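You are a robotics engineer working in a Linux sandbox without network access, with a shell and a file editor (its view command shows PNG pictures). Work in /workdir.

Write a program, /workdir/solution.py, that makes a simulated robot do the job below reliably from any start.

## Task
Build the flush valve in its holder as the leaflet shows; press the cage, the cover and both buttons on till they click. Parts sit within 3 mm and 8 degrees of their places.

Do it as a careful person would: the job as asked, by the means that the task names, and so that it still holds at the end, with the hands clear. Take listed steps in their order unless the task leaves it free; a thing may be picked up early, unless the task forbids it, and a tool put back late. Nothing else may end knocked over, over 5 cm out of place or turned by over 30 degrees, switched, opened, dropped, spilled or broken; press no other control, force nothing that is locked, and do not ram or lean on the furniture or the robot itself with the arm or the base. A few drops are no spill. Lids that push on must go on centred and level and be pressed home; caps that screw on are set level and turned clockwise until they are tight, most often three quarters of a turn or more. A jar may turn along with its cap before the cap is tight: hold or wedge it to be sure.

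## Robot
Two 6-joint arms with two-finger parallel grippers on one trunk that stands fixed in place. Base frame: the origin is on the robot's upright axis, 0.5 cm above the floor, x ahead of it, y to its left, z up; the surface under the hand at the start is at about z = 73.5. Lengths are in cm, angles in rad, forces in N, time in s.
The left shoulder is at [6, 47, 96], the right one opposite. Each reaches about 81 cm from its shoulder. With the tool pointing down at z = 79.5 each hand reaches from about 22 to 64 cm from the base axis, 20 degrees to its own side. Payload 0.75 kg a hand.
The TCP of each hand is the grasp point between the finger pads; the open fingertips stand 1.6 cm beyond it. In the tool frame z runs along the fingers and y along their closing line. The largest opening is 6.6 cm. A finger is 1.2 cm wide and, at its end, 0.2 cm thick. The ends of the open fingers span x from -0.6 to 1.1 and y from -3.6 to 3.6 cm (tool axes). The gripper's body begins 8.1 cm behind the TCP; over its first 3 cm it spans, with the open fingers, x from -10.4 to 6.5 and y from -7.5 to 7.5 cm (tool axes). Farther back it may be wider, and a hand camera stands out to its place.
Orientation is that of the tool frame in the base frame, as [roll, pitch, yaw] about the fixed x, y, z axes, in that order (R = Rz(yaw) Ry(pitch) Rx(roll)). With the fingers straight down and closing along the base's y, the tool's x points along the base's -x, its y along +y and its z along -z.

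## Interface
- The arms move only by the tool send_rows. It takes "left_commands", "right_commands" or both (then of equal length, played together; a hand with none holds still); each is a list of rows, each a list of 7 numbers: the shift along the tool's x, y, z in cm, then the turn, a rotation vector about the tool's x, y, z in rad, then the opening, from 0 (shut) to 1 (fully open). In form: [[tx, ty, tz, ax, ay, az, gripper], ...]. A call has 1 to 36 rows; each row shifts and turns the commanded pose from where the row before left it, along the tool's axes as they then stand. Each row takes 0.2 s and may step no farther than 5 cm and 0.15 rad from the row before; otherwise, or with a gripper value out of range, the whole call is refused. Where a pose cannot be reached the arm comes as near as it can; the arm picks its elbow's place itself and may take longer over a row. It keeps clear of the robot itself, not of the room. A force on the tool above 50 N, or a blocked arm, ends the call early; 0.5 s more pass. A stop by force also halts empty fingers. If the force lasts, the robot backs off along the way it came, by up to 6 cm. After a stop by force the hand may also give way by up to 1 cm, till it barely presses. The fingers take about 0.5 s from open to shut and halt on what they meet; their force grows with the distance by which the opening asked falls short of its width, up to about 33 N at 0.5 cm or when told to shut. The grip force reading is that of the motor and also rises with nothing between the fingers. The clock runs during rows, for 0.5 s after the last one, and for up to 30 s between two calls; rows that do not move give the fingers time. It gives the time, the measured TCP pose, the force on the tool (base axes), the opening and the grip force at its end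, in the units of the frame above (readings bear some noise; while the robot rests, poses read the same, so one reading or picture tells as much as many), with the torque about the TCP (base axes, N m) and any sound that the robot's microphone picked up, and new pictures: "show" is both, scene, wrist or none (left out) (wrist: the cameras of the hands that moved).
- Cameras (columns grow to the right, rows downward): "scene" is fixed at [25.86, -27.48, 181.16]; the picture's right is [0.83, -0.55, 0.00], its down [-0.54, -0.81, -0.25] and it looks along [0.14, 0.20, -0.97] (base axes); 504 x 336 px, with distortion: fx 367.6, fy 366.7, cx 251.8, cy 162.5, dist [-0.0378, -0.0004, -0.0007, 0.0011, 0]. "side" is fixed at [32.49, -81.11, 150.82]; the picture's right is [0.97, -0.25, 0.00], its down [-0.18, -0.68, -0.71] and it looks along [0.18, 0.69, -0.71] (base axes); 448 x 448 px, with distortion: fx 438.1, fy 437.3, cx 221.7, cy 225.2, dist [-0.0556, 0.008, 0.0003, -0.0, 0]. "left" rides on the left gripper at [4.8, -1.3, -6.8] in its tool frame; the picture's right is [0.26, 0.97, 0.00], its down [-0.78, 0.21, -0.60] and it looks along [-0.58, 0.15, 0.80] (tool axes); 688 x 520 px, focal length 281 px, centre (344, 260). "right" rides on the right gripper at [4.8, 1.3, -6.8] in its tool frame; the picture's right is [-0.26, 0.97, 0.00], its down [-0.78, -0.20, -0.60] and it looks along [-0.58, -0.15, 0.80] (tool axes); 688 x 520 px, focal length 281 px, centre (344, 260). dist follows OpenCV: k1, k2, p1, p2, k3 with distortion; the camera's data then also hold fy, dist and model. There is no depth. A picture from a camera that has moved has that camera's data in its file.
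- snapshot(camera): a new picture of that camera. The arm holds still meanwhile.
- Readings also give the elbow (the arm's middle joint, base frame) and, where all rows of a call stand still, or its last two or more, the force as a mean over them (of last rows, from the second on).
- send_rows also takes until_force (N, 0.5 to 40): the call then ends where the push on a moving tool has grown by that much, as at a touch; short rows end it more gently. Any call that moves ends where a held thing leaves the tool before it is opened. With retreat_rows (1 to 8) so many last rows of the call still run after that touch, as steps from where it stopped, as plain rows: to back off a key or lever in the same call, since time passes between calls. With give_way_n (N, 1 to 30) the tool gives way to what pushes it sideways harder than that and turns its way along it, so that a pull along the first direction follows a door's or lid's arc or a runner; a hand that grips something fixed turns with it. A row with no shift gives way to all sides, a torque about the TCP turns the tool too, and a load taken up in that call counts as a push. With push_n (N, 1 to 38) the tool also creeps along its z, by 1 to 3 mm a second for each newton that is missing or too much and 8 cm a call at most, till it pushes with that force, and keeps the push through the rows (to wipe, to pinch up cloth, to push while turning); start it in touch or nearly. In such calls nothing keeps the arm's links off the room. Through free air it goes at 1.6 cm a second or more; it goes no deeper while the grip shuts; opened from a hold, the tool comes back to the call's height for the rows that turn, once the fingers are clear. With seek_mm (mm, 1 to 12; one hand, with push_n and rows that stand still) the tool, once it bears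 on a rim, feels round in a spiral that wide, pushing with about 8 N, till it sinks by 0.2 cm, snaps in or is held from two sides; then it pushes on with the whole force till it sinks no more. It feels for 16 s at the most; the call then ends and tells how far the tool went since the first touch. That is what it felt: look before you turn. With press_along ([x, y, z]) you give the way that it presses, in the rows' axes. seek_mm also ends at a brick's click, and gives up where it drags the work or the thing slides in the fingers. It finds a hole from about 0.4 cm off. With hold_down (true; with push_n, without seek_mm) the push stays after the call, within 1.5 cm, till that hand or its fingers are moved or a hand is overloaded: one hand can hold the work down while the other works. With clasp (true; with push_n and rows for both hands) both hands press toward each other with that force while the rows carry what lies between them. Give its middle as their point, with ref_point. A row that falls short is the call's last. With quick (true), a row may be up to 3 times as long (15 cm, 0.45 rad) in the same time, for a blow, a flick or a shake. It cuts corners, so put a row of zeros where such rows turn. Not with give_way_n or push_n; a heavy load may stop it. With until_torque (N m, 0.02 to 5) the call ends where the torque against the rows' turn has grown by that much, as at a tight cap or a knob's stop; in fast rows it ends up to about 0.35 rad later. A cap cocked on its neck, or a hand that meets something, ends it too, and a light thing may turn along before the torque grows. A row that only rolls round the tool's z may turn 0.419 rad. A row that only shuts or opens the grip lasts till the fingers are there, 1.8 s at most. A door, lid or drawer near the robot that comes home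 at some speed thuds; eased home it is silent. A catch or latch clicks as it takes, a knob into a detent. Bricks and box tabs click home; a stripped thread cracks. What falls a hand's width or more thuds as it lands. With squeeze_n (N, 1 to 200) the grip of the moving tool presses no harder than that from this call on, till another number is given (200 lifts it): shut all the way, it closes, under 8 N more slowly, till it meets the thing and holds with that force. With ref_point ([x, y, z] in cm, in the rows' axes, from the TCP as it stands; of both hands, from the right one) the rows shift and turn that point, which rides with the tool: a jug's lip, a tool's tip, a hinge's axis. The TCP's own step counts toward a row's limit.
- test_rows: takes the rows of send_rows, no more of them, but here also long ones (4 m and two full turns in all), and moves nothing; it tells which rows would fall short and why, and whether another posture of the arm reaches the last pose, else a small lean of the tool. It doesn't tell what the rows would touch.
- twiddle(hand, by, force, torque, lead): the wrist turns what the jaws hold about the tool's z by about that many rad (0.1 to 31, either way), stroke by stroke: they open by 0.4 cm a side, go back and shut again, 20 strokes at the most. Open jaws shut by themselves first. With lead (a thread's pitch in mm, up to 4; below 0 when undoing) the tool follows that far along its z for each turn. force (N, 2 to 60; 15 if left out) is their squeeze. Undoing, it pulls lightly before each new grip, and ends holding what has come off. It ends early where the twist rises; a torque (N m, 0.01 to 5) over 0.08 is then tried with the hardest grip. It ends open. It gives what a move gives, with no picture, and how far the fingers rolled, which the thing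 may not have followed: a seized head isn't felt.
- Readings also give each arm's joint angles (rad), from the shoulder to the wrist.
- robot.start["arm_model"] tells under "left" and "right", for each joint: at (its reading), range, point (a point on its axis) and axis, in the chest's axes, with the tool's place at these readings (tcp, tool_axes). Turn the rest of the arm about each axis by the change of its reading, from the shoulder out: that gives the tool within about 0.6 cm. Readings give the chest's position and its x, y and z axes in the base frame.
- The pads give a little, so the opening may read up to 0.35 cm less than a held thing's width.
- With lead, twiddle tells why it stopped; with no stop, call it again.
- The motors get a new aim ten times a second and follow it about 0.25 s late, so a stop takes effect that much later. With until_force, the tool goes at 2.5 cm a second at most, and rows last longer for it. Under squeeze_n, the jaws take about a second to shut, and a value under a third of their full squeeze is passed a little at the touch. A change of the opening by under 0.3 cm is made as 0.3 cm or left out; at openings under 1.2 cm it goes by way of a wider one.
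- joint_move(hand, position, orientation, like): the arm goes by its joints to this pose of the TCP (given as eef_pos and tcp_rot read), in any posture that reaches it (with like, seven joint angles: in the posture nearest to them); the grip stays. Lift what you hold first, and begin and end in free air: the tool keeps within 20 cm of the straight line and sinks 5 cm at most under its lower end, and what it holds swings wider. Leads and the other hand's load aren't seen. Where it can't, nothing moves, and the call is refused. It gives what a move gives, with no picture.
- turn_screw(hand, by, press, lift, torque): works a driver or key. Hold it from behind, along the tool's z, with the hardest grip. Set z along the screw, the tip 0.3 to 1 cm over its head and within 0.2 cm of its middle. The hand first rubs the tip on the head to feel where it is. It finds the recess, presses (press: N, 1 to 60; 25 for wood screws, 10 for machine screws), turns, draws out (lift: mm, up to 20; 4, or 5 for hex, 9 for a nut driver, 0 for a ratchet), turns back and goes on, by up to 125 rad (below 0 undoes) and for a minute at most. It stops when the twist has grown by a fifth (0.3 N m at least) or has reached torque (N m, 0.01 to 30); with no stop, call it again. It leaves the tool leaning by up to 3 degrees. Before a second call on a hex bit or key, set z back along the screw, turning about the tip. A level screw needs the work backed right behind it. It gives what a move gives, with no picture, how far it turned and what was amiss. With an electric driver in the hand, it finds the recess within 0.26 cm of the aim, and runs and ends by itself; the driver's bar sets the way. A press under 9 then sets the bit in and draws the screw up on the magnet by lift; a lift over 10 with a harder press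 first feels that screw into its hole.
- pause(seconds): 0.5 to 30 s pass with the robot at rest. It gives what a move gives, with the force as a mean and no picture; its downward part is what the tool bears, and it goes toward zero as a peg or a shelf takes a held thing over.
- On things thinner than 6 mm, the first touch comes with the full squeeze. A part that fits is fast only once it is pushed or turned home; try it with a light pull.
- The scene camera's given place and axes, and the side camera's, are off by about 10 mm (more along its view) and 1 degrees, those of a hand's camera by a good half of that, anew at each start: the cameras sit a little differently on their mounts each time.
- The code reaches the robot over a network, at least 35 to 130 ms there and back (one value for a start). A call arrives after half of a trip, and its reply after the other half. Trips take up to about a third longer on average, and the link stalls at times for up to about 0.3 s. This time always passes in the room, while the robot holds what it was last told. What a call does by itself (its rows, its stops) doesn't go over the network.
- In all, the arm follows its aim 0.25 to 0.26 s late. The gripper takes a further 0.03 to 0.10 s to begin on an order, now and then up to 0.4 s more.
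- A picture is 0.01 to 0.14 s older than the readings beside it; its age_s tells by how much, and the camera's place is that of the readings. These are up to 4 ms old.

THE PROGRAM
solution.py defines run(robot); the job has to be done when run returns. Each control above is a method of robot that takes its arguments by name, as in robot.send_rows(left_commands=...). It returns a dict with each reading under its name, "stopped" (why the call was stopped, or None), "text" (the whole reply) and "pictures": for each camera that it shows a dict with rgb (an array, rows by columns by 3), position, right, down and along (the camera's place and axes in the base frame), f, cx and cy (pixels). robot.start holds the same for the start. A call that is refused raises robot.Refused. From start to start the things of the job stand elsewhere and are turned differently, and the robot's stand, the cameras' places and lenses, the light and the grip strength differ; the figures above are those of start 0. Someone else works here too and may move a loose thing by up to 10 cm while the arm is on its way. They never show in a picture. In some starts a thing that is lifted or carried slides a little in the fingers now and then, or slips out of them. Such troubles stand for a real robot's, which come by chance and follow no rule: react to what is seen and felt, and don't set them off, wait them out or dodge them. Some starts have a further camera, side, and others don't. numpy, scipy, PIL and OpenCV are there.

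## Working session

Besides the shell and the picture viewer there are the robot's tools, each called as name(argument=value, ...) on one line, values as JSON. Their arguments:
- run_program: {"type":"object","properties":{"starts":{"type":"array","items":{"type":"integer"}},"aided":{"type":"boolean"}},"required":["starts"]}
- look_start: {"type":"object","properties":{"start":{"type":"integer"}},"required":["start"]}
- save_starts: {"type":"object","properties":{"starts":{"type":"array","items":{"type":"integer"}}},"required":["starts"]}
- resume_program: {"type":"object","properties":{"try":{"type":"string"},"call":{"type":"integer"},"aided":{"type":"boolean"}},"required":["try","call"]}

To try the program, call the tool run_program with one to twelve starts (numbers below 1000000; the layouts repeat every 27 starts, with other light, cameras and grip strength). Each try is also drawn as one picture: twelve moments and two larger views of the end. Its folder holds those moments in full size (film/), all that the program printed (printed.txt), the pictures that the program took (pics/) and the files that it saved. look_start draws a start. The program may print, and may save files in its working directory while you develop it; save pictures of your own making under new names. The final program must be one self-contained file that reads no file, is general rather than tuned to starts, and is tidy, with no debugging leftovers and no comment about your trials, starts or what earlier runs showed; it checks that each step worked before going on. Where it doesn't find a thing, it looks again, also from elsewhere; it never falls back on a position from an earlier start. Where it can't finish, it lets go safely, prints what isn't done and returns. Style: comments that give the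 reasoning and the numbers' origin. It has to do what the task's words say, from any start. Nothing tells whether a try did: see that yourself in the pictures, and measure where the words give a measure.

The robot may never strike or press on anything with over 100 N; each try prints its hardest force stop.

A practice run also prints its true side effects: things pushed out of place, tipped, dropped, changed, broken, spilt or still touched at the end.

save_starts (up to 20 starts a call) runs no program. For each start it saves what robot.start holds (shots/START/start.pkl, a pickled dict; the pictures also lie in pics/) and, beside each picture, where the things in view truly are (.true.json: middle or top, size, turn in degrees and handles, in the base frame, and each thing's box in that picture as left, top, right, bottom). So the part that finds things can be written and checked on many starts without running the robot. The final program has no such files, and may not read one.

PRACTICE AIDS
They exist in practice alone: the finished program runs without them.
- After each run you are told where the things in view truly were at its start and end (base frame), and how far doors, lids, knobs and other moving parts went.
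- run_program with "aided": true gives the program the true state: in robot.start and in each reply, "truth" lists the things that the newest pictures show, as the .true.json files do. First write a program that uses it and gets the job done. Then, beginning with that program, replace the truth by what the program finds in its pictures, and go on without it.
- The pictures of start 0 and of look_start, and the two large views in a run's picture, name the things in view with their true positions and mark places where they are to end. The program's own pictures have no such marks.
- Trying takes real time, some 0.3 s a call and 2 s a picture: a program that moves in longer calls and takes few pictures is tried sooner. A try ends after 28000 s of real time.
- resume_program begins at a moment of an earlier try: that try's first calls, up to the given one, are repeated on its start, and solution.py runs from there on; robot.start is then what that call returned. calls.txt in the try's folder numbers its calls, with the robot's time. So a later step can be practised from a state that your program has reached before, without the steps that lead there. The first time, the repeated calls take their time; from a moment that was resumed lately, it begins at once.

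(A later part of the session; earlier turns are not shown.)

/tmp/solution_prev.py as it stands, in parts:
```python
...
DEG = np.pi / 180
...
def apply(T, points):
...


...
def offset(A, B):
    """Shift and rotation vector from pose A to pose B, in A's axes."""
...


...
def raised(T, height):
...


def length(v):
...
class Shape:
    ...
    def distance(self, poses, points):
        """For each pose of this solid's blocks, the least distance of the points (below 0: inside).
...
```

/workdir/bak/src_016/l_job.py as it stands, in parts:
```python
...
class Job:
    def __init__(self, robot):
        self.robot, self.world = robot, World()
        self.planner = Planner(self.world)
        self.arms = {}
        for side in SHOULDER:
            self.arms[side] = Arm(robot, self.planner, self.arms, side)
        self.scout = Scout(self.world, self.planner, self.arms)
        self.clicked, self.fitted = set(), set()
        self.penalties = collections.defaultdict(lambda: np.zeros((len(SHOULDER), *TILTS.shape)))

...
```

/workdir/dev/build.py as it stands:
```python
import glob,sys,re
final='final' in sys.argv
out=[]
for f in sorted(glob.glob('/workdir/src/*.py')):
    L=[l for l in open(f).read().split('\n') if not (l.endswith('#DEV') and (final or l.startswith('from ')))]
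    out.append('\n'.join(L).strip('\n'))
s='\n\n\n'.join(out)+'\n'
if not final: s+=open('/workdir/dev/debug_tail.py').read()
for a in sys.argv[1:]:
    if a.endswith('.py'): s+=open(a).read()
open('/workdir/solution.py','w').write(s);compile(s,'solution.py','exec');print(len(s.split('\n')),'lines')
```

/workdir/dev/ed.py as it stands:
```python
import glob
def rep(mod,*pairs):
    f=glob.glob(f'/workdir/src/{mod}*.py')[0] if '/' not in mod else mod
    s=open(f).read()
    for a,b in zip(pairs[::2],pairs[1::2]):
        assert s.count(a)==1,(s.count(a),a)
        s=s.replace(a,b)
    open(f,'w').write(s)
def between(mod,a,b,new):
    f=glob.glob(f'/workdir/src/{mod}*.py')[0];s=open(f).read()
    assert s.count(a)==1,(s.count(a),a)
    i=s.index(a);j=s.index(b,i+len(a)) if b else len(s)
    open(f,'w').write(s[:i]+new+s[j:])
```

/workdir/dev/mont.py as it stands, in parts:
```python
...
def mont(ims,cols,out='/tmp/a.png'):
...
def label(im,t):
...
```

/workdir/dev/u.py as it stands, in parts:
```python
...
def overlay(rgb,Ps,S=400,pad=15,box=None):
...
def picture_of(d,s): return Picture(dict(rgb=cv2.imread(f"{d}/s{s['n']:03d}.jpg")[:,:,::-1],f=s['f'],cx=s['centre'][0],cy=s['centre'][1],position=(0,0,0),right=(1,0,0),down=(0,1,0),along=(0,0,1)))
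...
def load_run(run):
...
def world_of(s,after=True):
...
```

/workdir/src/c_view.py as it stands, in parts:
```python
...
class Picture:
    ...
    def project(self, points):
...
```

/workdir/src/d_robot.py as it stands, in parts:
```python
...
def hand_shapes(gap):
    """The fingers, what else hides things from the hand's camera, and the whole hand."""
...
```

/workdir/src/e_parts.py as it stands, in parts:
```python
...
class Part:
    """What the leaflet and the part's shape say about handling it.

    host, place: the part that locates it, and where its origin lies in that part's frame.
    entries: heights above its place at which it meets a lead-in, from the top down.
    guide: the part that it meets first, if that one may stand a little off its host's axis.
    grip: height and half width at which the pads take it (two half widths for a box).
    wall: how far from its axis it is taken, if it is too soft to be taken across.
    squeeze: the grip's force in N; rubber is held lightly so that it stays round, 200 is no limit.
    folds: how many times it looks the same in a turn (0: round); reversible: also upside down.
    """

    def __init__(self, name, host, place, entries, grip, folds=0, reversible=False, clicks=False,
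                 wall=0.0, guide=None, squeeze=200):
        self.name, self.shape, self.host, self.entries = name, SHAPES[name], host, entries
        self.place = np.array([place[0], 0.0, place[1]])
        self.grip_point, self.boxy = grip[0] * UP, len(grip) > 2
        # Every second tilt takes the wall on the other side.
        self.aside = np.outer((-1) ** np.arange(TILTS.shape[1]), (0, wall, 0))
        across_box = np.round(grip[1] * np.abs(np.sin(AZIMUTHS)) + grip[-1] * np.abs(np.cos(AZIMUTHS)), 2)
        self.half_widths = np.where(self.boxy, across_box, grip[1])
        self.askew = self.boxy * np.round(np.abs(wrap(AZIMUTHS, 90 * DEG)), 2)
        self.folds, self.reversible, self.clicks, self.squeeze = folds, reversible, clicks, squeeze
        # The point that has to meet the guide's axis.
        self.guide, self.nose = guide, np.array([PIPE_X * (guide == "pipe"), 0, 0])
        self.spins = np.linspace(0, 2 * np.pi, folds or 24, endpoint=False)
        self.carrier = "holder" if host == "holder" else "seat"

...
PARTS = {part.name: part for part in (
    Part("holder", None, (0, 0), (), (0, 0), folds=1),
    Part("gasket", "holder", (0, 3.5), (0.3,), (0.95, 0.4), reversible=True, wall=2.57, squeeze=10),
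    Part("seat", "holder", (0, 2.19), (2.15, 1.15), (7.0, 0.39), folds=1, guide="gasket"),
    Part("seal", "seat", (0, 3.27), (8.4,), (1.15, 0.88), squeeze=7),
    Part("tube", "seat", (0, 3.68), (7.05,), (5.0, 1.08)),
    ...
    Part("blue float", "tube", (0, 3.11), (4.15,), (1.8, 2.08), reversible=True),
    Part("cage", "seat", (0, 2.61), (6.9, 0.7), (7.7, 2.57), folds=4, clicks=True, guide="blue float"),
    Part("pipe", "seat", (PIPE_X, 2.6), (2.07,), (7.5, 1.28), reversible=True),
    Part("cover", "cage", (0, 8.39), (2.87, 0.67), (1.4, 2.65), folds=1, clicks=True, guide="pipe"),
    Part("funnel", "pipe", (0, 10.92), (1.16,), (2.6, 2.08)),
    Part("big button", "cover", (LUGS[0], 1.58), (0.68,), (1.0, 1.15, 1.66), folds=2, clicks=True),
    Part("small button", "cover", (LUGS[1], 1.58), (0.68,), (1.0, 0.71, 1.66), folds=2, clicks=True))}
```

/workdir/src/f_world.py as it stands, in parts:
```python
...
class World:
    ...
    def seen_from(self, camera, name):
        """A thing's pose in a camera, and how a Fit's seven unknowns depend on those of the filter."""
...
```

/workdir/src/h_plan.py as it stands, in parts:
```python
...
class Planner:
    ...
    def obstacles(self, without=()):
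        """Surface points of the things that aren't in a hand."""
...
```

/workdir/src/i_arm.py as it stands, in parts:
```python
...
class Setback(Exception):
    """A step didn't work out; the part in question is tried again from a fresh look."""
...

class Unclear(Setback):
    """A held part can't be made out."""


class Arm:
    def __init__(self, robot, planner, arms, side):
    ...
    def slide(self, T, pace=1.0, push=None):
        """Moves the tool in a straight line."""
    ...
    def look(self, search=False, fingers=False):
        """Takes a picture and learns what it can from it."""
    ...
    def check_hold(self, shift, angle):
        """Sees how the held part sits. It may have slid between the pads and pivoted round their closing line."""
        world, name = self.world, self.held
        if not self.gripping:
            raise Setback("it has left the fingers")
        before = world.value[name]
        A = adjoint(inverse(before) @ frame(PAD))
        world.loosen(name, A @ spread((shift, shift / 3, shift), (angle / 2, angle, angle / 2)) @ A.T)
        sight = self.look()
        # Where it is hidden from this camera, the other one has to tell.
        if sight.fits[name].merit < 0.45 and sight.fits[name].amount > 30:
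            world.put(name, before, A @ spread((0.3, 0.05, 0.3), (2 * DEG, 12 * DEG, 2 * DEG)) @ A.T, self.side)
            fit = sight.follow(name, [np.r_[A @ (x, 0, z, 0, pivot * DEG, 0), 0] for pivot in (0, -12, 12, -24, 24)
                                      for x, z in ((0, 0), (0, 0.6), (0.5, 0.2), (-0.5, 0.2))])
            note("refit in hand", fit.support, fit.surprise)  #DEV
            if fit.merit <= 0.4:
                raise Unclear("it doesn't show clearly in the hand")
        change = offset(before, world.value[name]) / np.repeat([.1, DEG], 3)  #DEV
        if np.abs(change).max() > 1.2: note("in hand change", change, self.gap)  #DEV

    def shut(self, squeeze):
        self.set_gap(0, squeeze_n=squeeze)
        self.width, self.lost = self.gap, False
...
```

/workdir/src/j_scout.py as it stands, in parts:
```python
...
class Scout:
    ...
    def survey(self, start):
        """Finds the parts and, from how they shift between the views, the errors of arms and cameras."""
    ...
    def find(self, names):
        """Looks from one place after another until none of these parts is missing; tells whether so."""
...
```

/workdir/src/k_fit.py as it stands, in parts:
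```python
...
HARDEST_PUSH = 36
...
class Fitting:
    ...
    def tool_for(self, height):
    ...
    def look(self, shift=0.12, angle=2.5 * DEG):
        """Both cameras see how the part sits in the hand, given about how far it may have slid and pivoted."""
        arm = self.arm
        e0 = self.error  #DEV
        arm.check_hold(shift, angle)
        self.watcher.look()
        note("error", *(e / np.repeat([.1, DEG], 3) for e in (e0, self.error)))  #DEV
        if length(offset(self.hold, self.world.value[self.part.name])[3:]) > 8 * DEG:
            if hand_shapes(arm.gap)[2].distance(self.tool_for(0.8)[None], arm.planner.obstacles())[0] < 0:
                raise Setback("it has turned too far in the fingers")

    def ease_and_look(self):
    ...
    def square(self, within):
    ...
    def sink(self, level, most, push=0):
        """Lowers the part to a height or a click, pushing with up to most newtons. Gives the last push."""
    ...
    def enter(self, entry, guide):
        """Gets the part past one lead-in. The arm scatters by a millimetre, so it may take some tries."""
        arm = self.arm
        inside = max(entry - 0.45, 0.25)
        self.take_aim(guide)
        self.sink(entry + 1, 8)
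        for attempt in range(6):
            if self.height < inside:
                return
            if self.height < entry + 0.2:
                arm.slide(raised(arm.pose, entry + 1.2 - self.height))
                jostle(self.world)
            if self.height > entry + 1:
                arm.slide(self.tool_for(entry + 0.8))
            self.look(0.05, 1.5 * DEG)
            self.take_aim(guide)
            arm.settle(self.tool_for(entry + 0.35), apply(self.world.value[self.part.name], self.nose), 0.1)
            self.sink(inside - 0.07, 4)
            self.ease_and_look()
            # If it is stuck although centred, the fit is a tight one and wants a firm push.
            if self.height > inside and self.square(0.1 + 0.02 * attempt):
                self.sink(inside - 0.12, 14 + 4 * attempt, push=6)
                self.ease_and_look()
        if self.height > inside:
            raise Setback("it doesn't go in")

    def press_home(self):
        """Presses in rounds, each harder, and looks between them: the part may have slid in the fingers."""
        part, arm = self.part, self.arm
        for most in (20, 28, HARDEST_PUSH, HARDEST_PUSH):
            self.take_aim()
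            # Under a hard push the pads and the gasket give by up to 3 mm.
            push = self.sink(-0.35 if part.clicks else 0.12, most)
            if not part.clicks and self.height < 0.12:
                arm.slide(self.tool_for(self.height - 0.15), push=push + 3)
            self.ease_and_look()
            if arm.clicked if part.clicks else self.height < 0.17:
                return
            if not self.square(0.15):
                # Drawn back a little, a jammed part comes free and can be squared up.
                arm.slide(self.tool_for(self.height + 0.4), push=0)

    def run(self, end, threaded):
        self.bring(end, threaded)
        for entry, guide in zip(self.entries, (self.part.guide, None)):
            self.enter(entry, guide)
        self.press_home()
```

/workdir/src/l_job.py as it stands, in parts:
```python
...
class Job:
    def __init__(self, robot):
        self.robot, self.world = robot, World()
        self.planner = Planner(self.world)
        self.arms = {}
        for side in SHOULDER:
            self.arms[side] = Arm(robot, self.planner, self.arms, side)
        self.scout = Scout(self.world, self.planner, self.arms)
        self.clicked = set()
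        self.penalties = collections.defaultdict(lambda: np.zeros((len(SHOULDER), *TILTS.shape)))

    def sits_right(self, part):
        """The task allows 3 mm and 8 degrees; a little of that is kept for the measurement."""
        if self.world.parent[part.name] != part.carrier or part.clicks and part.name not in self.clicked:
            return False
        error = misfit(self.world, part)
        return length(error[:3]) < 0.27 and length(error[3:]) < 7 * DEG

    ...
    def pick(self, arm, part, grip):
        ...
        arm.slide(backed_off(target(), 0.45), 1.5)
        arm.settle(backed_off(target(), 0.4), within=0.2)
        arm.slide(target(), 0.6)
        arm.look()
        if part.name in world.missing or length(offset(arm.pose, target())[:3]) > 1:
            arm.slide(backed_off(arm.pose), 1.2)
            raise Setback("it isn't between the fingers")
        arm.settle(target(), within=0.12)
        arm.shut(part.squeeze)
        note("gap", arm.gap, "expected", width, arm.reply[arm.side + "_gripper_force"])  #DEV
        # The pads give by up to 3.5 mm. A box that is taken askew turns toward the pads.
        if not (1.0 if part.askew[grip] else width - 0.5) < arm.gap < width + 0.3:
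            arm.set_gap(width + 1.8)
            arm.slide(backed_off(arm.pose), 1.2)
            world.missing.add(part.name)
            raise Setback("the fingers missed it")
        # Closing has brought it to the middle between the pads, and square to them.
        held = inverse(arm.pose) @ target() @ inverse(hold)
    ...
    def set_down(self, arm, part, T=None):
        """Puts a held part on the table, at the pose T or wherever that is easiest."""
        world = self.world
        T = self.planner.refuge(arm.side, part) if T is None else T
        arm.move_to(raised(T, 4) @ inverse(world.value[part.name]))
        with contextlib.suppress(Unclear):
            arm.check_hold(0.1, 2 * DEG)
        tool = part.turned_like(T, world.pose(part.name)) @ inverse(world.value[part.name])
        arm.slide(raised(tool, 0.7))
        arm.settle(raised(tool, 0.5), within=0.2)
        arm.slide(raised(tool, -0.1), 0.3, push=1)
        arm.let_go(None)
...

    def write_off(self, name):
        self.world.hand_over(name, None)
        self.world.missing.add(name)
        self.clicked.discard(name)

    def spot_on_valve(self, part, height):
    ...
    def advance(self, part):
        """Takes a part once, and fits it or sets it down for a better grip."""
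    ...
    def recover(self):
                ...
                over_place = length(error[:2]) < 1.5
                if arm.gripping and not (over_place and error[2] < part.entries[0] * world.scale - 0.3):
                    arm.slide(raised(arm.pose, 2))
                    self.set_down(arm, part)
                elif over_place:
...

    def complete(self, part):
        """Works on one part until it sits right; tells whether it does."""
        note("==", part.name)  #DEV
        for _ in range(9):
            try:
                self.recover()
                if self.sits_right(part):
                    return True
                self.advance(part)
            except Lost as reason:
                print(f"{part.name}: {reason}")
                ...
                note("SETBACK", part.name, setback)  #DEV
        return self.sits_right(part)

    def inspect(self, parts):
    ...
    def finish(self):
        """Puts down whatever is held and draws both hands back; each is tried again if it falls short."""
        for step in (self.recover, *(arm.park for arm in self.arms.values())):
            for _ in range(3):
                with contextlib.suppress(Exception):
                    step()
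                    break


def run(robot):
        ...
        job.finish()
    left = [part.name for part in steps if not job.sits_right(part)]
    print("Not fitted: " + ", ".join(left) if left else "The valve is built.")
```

```bash
cd /workdir && dev/tr '017_start55' pipe | sed 's/[0-9]*:refit in hand/R/g' | cut -c1-1300;  dev/tr '017*' cover | sed 's/[0-9]*:refit in hand/R/g' | cut -c1-800; dev/tr 017_start35 tube | cut -c1-400; dev/tr 017_start59 blue | cut -c1-200;  dev/tr 017_start34 gasket | cut -c1-300
```

```text
start55 @339 plan:right 20 s0 0.00 0.26 L(0.7,2.2,47;0°) 39 31 29 L(-1.7,-1.5,29;1°) 20~2 20~3 20p4~3 L(0.5,-1.3,20;2°) L(0.8,0.4,28;1°) 20~3 20p4~4 L(3.2,0.5,20;1°) L(1.,0.1,30;0°) 20 20p3~2 20p4~2 L(0.8,-1.,20;1°) 19p6 19p12 19p18 19p22 L(0.9,-0.7,19;1°) L(1.,1.3,30;1°) 19~3 19~3 19p4~3 L(2.4,1.7,20;0°) L(-0.,2.7,29;1°) 20~3 20p4~4 L(2.2,1.7,20;0°) L(1.6,2.1,30;1°) 20~2 20p4~3 L(3.6,1.2,20;1°) 437:SETBACK pipe it doesn't go in plan:right 20 s0 0.00 0.28 L(0.6,-2.,45;0°) 36 25~4 L(-4.3,0.7,25;1°) 18 18 15p4 L(0.1,-0.4,14;2°) 15 12p7 4p13 1p12 L(-0.1,0.,-0;1°) 483:placed 7.4 7.2 -0.2 -0.1 -0.7 -0.3 1.8 0.
start3 @380 plan:right -10 s1 0.00 3.94 plan:left 30 s0 0.00 1.94 L(-3.8,2.2,55;1°) 46~2 36 L(1.1,-1.,36;0°) 23 20 L(-0.4,-0.,19;0°) 14 L(0.4,-0.5,14;0°) 2 2 1p4 L(0.7,1.3,1;0°) 2 1p4 1p8 436:!! {'heard': 'snap'} 0p11 L(-0.1,0.7,0;1°) 443:placed 7.3 6.3 -0.2 -0.2 0.3 -0.1 0.5 -0.3
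start31 
start34 @389 plan:right 30 s0 0.20 2.02 395:SETBACK cover it isn't between the fingers plan:right 45 s0 0.69 1.75 L(-2.8,1.5,66;1°) 60 50 43 38 L(-0.1,-0.3,37;0°) 24~2 23 L(1.,-0.8,22;0°) 12 L(1.2,-1.1,12;1°) 2 L(0.4,-0.9,1;0°) 1 1p4 442:!! {'heard': 'snap'} -0p7 L(0.3,0.,-0;0°) 449:placed 6.6 8.1 0.2 -0.1 0.1 -0.1 0. 0.2
start35 @444 plan:right 40 s0 0.04 2.15 L(-0.4,-2.5,54;1°) 47 37 L(0.5,0.2,36;0°) 21 L(-0.3,0.8,20;0°) 13 L(-0.1,-0.5,12;0°) 4 4 4p4~2 L(-1.9,0.9,3;1°) L(-0.2,1.7,16;1°) 4 4 4p4 L(-0.4,0.6,4;1°) 4p6 3p11 492:!! {'heard': 'snap'} 0p15 L(0.9,0.3,0;1°) L(0.2,-0.1,0;0°) 502:placed 7.3 8.3 0.1 -0.3 0.2 0.1 -0.1 1.1
start38 @405 plan:right -10 s1 0.00 3.58 plan:left 10 s0 0.00 1.58 L(-2.3,-0.2,55;0°) 45 33 L(-0.4,-0.9,33;1°) 22 L(-1.6,-0.5,19;1°) 13 L(-1.2,-0.8,12;1°) 2 2 2p4 L(1.3,0.3,1;1°) 2 1p4 1p7 1p11 1p14 461:!! {'heard': 'snap'} -0p17 L(0.2,-0.5,0;0°) 468:placed 6.2 7.1 -0.1 -0.2 0.1 -0.2 -0. -0.2
start39 @367 plan:right -10 s1 0.00 3.79 plan:left 30 s0 0.00 1.79 L(-2.8,2.2,56;1°) 47~2 40 35 L(-0.5,0.8,35;0°) 25 17~2 L(-2.9,-2.1,14;0°) L(-3.9,-1.8,14;2°) 5 2 L(0.1,0.4,1;1°) 2 1p4 1p7 1p11 1p14 1p18 1p20 L(1.6,1.,1;1°) 4 4p5 1p10 1p11 1p15 1p18 1p22 440:!! {'heard': 'snap'} 0p25 L(-0.1,0.3,0;1°) 447:placed 7.5 7. -0.4 -0.3 0.1 0. 0.5 -0.
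start40 @419 plan:left 20 s0 0.05 1.71 L(-1.6,2.4,55;1°) 45 36 L(0.1,0.6,36;0°) 23 18 L(-0.7,0.4,18;0°) 15 L(0.1,1.4,15;1°) 2 1 L(-0.5,0.1,1;0°) 1 1p3 1p7 1p10 1p14 1p17 1p20 L(-0.3,-0.2,1;0°) 2 2p4 2p8 1p11 1p15 1p19 1p22 469:!! {'heard': 'snap'} -0p26 L(0.4,0.4,0;0°) 476:placed 7. 7.5 -0.3 -0.3 0.2 0.1 0.3 -0.4
start55 @483 plan:right 30 s0 0.43 3.41 L(-2.,-1.7,50;1°) 48~2 38p3 38 L(0.7,0.6,38;0°) 27 26 16p4~3 R 0.55 0.73 L(2.9,-2.3,21;8°) L(-1.8,-2.4,16;8°) 6~3 6~3 6p4~3 L(-0.5,1.1,6;2°) 524:SETBACK cover it has turned too far in the fingers 528:placed 6.6 7.9 -0.8 -0.8 1.6 0.1 -0.8 1.4 plan:right 80 s0 2.77 1.60 L(-1.9,0.2,1;1°) 1 1p3 1p7 543:!! {'heard': 'snap'} -0p10 L(-0.8,0.5,0;0°) 550:placed 7. 5.2 0.1 -0.5 -0.1 0.4 0.2 1.5
start56 
start59 @374 plan:left 0 s0 0.11 2.56 L(0.6,2.1,54;0°) 44 36 L(0.2,0.,36;0°) 22 L(0.3,-0.2,22;0°) 15 L(-0.1,-1.,15;0°) 3 2 2 407:!! {'heard': 'snap'} 1p4 L(-0.3,-0.2,0;0°) L(0.1,-0.6,0;1°) 417:placed 6.8 7.4 -0.4 -0.7 0.7 -0.3 0.8 0.1
start35 @173 plan:left 30 s0 0.00 2.06 L(0.5,1.1,96;0°) 83 76 L(-1.,0.7,76;0°) 60 L(-0.6,-1.2,57;1°) 45~3 35~2 25~4 18 13 8 8p3 7p10 6p17 5p20 L(-0.3,0.5,6;1°) 7 7p7 6p14 4p20~3 2p25~5 1p26~7 221:refit in hand 0.54 1.81 L(-4.5,-3.7,2;4°) 9~2 8p8~3 7p14 3p21~5 0p22~9 231:refit in hand 0.54 1.28 L(-4.1,-4.,3;4°) 7~2 7p6~2 5p13~4 2p18~8 1p19~9 241:refit in hand 0.55 1.12 L(-3.7,-3.7,3;4°) 244:SETBACK
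start59 @217 plan:left 30 s0 0.00 1.38 224:SETBACK blue float it isn't between the fingers plan:left 20 s0 0.00 1.38 L(-0.6,-1.5,68;0°) 59 49 L(0.8,0.6,49;0°) 35 L(-1.2,-0.4,36;0°) 27 20 12 5 1 -0 L(-
start34 @16 plan:left 20 s0 0.00 1.33 L(-4.2,-0.6,33;5°) 26 18 11~3 L(0.9,2.,11;4°) 1 L(1.4,1.2,1;1°) 1 0p3 L(-0.4,1.4,0;2°) 49:placed 3.5 7. -1.2 0.5 1. 1.8 1.1 -0.
```

```bash
cd /workdir && cat > dev/stats.py <<'E'
import glob,re,collections,sys
D=collections.defaultdict(list);P=collections.defaultdict(list)
for f in sorted(sum((glob.glob(f'/workdir/runs/{a}*/log.txt') for a in sys.argv[1:]),[])):
    c=collections.Counter();p=collections.Counter();fit=False
    for l in open(f):
        w=l.split()
        if len(w)<2: continue
        if w[1]=='==': name=w[2]
        if w[1]=='plan': fit=False
        if w[1]=='error': fit=True
        if w[1]=='settle' and fit: c[name]+=1
        if w[1]=='sink': p[name]=max(p[name],int(w[2]))
    for k in c: D[k].append(c[k]);P[k].append(p[k])
for k,v in D.items(): print(f'{k:7}',''.join(f'{min(x,15):x}' for x in v),'  push',*P[k])
E
python3 dev/stats.py 015 016 017; W=120 dev/lg 017_start35 205 256 'settle|refit|#|hand'
```

```text
gasket  222221111111111111111111   push 4 1 0 0 4 20 1 1 1 1 2 1 0 4 4 1 3 0 0 1 3 0 0 1
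seat    64644222223722223222222   push 4 0 4 2 1 0 1 3 3 0 4 20 2 1 0 1 4 1 6 0 2 2 0
seal    22422192121112612111131   push 22 6 12 8 14 6 11 36 0 20 8 4 12 17 4 20 20 20 20 3 8 8 10
tube    2222211111111111111   push 5 0 1 0 0 1 28 1 1 0 1 0 0 26 1 0 7 4 4
green   2222211111111111111   push 0 0 0 0 0 0 0 0 0 1 0 0 4 0 0 3 0 1 0
blue    2222211111111111111   push 11 1 4 2 1 2 0 1 1 1 2 1 4 6 4 1 0 1 1
cage    444442222222222222   push 22 7 19 4 22 23 4 19 20 19 25 27 7 1 19 20 22 26
pipe    222242111211231381   push 22 13 8 9 22 25 28 9 27 19 13 6 14 27 8 25 22 20
cover   a44442222222322222   push 25 22 14 22 0 4 20 26 28 10 11 7 15 17 25 26 10 4
funnel  222221111111111111   push 1 0 0 2 0 0 0 1 4 0 1 0 1 0 0 17 2 0
big     222221111111111111   push 22 7 3 22 7 8 11 20 22 7 10 12 8 14 20 20 19 28
small   222221111111111   push 14 10 12 22 10 4 7 7 10 4 17 26 21 20 20
205 sink 1 [1.4 0.8 8.3 0.2 -0.4 0. ] [-5.4, 5.4, 7.1] 1.94
206 sink 3 [1.4 0.9 7.7 0.4 -0.8 0. ] [-4.9, 4.8, 11.9] 1.94
207 sink 10 [0.8 0.7 7.1 0.1 -0.5 0. ] [-6.4, 6.7, 15.0] 1.94
208 sink 17 [0.2 0.7 6. 0.1 -0.4 0. ] [-5.7, 8.5, 21.8] 1.94
209 sink 20 [-0.6 0.5 5. 0. -0.3 0. ] [-9.1, 11.3, 24.8] 1.94
212 error [-0.5 0.6 6. 0.1 -0.2 0. ] [-0.3 0.5 6.1 -0.3 -1.1 -0. ]
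213 sink 0 [0.2 -0.5 7.4 0.1 -0.4 0. ] [-9.0, 9.8, 7.2] 1.94
214 sink 7 [1.2 0.1 7.2 -0. -0.5 -0. ] [-9.0, 11.0, 16.3] 1.94
215 sink 14 [0.4 0.1 6.3 0.3 -0.6 0. ] [-4.4, 5.8, 22.0] 1.94
216 sink 20 [-2.4 -1.8 4.4 -0.2 0.1 0. ] [-9.8, 11.5, 24.4] 1.94
217 sink 25 [-4.4 -3.1 2.5 -0.5 0.7 0. ] [-13.8, 15.7, 30.3] 1.94
218 sink 26 [-6.4 -3.5 0.7 -0.7 1.3 0. ] [-13.4, 17.1, 29.1] 1.95
222 error [-6.6 -3.2 0.3 -0.8 1.3 0. ] [-4.5 -3.7 2.3 0.2 -4.1 0. ]
224 sink 0 [2.4 -0.4 8.8 -0. -0.7 -0. ] [-9.1, 8.7, 7.8] 1.95
225 sink 8 [3. -0.1 8.5 0.1 -1. 0. ] [-2.3, 1.0, 17.0] 1.94
226 sink 14 [1.5 -1. 7.3 -0.2 -0.5 -0. ] [-5.0, 5.8, 20.6] 1.94
227 sink 21 [-3. -3.5 2.9 -0.3 0.3 0. ] [-6.2, 7.4, 29.2] 1.95
228 sink 22 [-6.2 -6. 0. -0.9 1.3 0. ] [-14.7, 15.1, 26.2] 1.95
232 error [-7.5 -5.9 1.1 -1.1 1.8 0. ] [-4.1 -4. 3.3 1.7 -3.6 0.1]
234 sink 0 [-0.8 -2.3 6.8 -0.2 0. 0. ] [-3.2, 2.6, 14.1] 1.95
235 sink 6 [-0.3 -2.2 6.8 -0.2 0.1 0. ] [-5.3, 5.2, 17.5] 1.95
236 sink 13 [-2.1 -3.1 5.1 -0.4 0.4 0. ] [-10.2, 9.1, 22.2] 1.95
237 sink 18 [-6. -5.6 1.5 -0.8 1.2 0. ] [-7.8, 9.1, 28.6] 1.95
238 sink 19 [-6.9 -5.7 0.9 -0.8 1.5 0. ] [-13.2, 12.8, 25.1] 1.95
242 error [-6.4 -4.3 1.4 -0.9 1.5 0. ] [-3.7 -3.7 2.9 1.1 -3.7 0. ]
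244 SETBACK tube the left arm can't reach there
244 plan tube left tilt 75 stops 0 costs 1.34 1.99
245 travel room 0.77 0.77 3.74
253 gap 1.94 expected 2.04 33.20
```

```bash
cd /workdir && dev/tr 017_start35 tube | cut -c400-900; dev/tr '01[67]*' tube | grep -v start35 | sed 's/plan.* L(/L(/' | cut -c1-100 | head -0; dev/tr '016_start31' tube | cut -c1-600; grep -E "^(21[12]|22[12]|24[12]) #" runs/017_start35/log.txt | cut -c1-60;  python3 dev/sv.py 017_start35 $(grep -E "^(19[0-9]|21[12]|22[12]|24[12]|25[0-2]) #" runs/017_start35/log.txt | sed 's/.*#\([0-9]*\).*/\1/' | tail -10) tube seal -n -s300
```

```text
K tube the left arm can't reach there plan:left 75 s0 1.34 1.99 254:refit in hand 0.77 2.58 L(-0.2,-1.5,0;1°) L(0.7,-0.7,0;1°) 265:placed 8.5 8.8 0.4 -0.3 0.1 0.2 -0.2 0.
start31 @216 plan:left 60 s0 0.00 1.98 L(-2.7,-2.9,93;1°) 83 82 82 82p5~2 82p8 L(2.3,0.5,82;0°) 64 L(-1.6,-2.,64;1°) 56 47 39 31 23 15 11 11 10p9~2 10p15~2 10p20~2 L(1.1,-1.1,9;1°) 10 9 9p8 9p15 8p22 2p28 1p28 L(0.1,0.3,1;0°) 272:placed True True -0.3 -0. 1.4 0.2 -0.2 0.
211 #92 l 7 seat:0.29/1.3 tube:0.59/0.9 seal:0.77/5.0
212 #93 r 8 seat:0.28/0.5 tube:0.72/1.6
221 #94 l 5 seat:0.25/2.1 tube:0.46/1.9
222 #95 r 8 seat:0.29/1.3 tube:0.65/4.2
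241 #98 l 4 seat:0.41/3.9 tube:0.35/2.2
242 #99 r 8 seat:0.30/2.4 tube:0.74/3.3 seal:0.29/1.4
```

View /tmp/a.png

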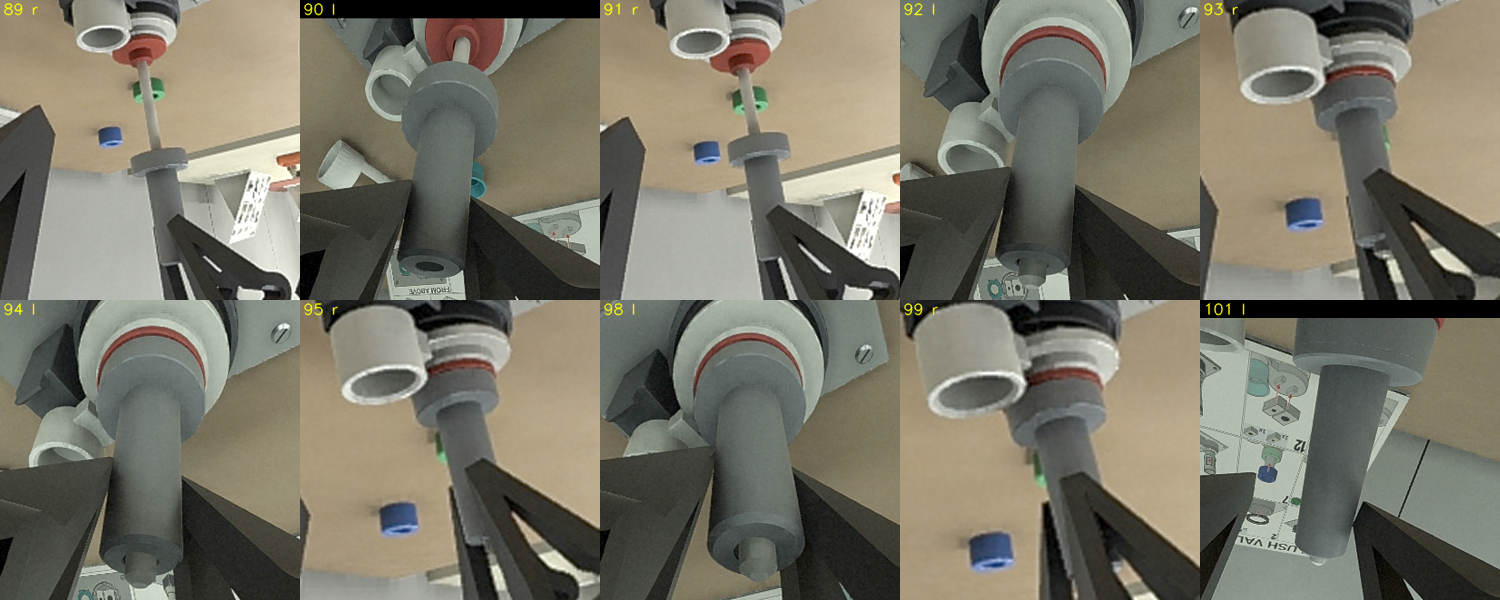

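```bash
cd /workdir && cat > dev/zoom.py <<'E'
# zoom.py RUN frame x y z half n... : crops round a point given in a thing's frame, overlays named things (-oa,b)
from u import *
a=[x for x in sys.argv[1:] if not x.startswith(('-o','-s'))];ov=sum((x[2:].split(',') for x in sys.argv if x.startswith('-o')),[]);S_=([int(x[2:]) for x in sys.argv if x.startswith('-s')] or [300])[0]
d,S,C=load_run(a[0]);p=np.array(a[2:5],float);h=float(a[5]);ims=[]
for n in map(int,a[6:]):
    s=S[n];w=world_of(s);pic=picture_of(d,s);P=apply(w.seen_from(s['camera'],a[1])[0],p*w.scale);c=pic.project(P);r=h*pic.f/P[2]
    ims.append(label(overlay(pic.rgb,[v for k,v in s['pix'].items() if any(k.startswith(o) for o in ov)],S_,0,[np.array([c-r,c+r])]),f"{n} {s['camera'][0]} c{s['call']}"))
mont(ims,min(len(ims),1540//S_))
E
dev/py dev/zoom.py 017_start35 holder 1 0 5 5 83 85 89 91 93 95 99 103 105 106 -ogasket
```

```text
(no output)
```

View /tmp/a.png

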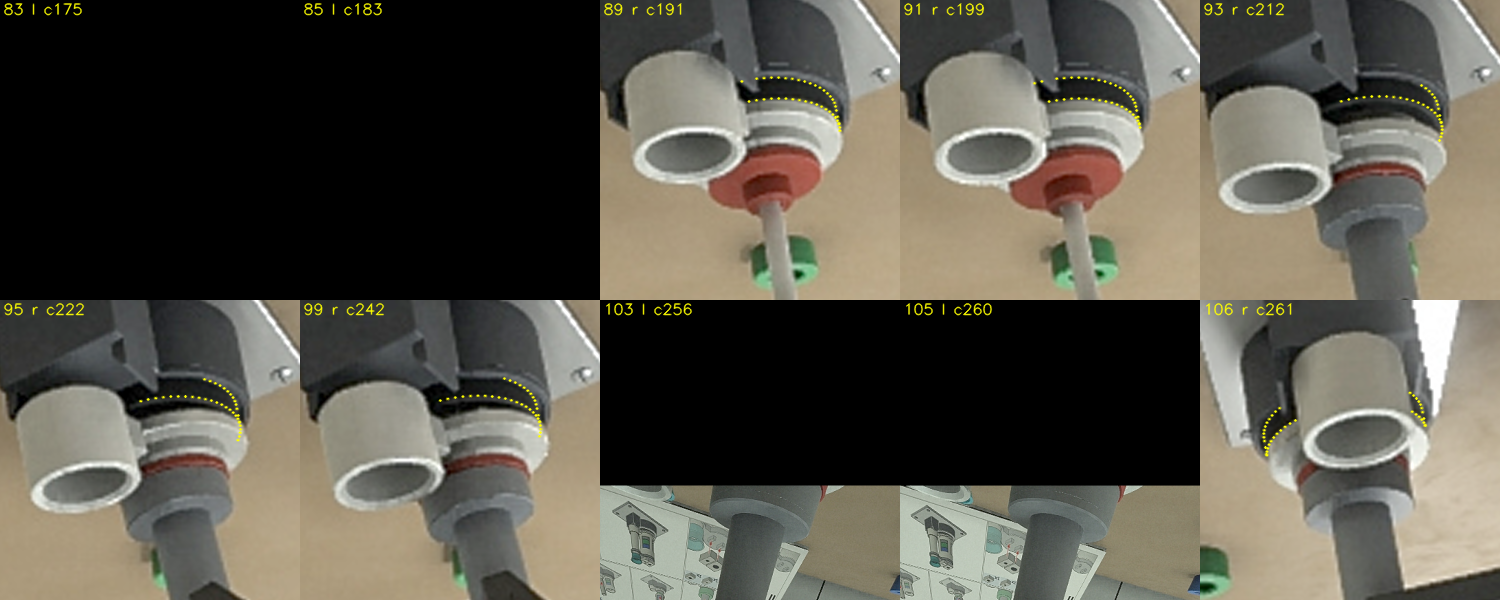

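```bash
cd /workdir && cat > /tmp/e.py <<'E'
from ed import *
rep('e_','''    squeeze: the grip's force in N; rubber is held lightly so that it stays round, 200 is no limit.
''','''    fit: whether it is "loose", "tight" or "clicks"; bite: how deep in a lead-in it is sure to be in.
''','''folds=0, reversible=False, clicks=False,
                 wall=0.0, guide=None, squeeze=200):''','''folds=0, reversible=False, fit="loose",
                 bite=0.45, wall=0.0, guide=None, rubber=False):''',
'''        self.folds, self.reversible, self.clicks, self.squeeze = folds, reversible, clicks, squeeze
''','''        self.folds, self.reversible, self.rubber = folds, reversible, rubber
        self.tight, self.clicks, self.bite = fit != "loose", fit == "clicks", bite
''','wall=2.57, squeeze=10)','wall=2.57, rubber=True)','(1.15, 0.88), squeeze=7)','(1.27, 0.88), fit="tight", bite=0.15, rubber=True)',
'folds=4, clicks=True','folds=4, fit="clicks"','folds=1, clicks=True','folds=1, fit="clicks"','1.15, 1.66), folds=2, clicks=True','1.15, 1.66), folds=2, fit="clicks"','0.71, 1.66), folds=2, clicks=True','0.71, 1.66), folds=2, fit="clicks"',
'(7.5, 1.28), reversible=True','(7.5, 1.28), reversible=True, fit="tight"')
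rep('i_','''class Unclear(Setback):
    """A held part can't be made out."""


''','','''        """Sees how the held part sits. It may have slid between the pads and pivoted round their closing line."""
''','''        """Sees how the held part sits; it may have slid between the pads and pivoted round their closing line.

        Gives False if it should be in plain view but can't be made out.
        """
''','''                raise Unclear("it doesn't show clearly in the hand")
''','''                return False
''','''self.gap)  #DEV

    def shut''','''self.gap)  #DEV
        return True

    def shut''')
rep('k_','''        arm.check_hold(shift, angle)
        self.watcher.look()
''','''        clear = [arm.check_hold(shift, angle), self.part.name in self.watcher.look().seen]
        # Rubber bends in the grip, and then matches its model less well.
        if not any(clear) and not self.part.rubber:
            raise Setback("it doesn't show clearly in the hand")
''','''        if length(offset(self.hold, self.world.value[self.part.name])[3:]) > 8 * DEG:
            if hand_shapes(arm.gap)[2].distance(self.tool_for(0.8)[None], arm.planner.obstacles())[0] < 0:
                raise Setback("it has turned too far in the fingers")
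''','''        pivoted = length(offset(self.hold, self.world.value[self.part.name])[3:])
        room = hand_shapes(arm.gap)[2].distance(self.tool_for(0.8)[None], arm.planner.obstacles())[0]
        if pivoted > (8 if room < 0 else 25) * DEG:
            raise Setback("it has turned too far in the fingers")
''','''        inside = max(entry - 0.45, 0.25)
''','''        inside, depth = max(entry - self.part.bite, 0.25), max(entry - 0.52, 0.18)
''','self.sink(inside - 0.07, 4)','self.sink(depth, 4)','self.sink(inside - 0.12, 14','self.sink(depth - 0.05, 14',
'''    def press_home(self):''','''    def press_home(self, forces):''','''        for most in (20, 28, HARDEST_PUSH, HARDEST_PUSH):''','''        for most in forces:''',
'''        self.press_home()''','''        # A loose part that hangs is mostly just wedged by the hand, and drops home once it is let go.
        self.press_home((20, 28, HARDEST_PUSH, HARDEST_PUSH) if self.part.tight or threaded else (10,))''',
'''            if not self.square(0.15):
                # Drawn back a little, a jammed part comes free and can be squared up.
''','''            if part.clicks and not self.square(0.15):
                # Drawn back a little, a jammed part comes free and can be squared up.
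''')
rep('l_','''        arm.shut(part.squeeze)
''','''        # Rubber is held lightly, so that it stays round; 200 lifts the limit.
        arm.shut(10 if part.rubber else 200)
''','''        with contextlib.suppress(Unclear):
            arm.check_hold(0.1, 2 * DEG)
''','''        arm.check_hold(0.1, 2 * DEG)
''','''part.entries[0] * world.scale - 0.3):
                    arm.slide(raised(arm.pose, 2))
''','''part.entries[0] * world.scale - part.bite + 0.15):
                    with contextlib.suppress(Blocked):
                        arm.slide(raised(arm.pose, 2))
''','''        self.clicked = set()
''','''        self.clicked, self.fitted = set(), set()
''','''        self.clicked.discard(name)
''','''        self.clicked.discard(name)
''','''        """Works on one part until it sits right; tells whether it does."""
''','''        """Works on one part until it sits right; tells whether it does."""
        self.fitted.discard(part.name)
''','''        for _ in range(9):
''','''        for tries_left in range(9, -1, -1):
''','''                    return True
                self.advance(part)
''','''                    self.fitted.add(part.name)
                    return True
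                if tries_left:
                    self.advance(part)
''','''        return self.sits_right(part)
''','''        return False
''','if not job.sits_right(part)]','if part.name not in job.fitted]',
'''        for step in (self.recover, *(arm.park for arm in self.arms.values())):
            for _ in range(3):
                with contextlib.suppress(Exception):
                    step()
                    break
''','''        steps = [self.recover] + [arm.park for arm in self.arms.values()]
        for _ in range(3):
            done = 0
            for step in steps:
                with contextlib.suppress(Exception):
                    step()
                    done += 1
            if done == len(steps):
                return
''','''both hands back; each is tried again if it falls short.''','''both hands back; one may first have to make room for another.''')
E
dev/py /tmp/e.py; cat > dev/x_until.py <<'E'
UNTIL = 4
_build = Job.build
def build(self, steps):
    self.scout.survey(self.robot.start)
    self.scout.find(set(PARTS))
    all(self.complete(part) for part in steps[:UNTIL])
    self.fitted |= {p.name for p in steps[UNTIL:]}
Job.build = build
E
python3 dev/build.py dev/x_until.py
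```

```text
2151 lines
```

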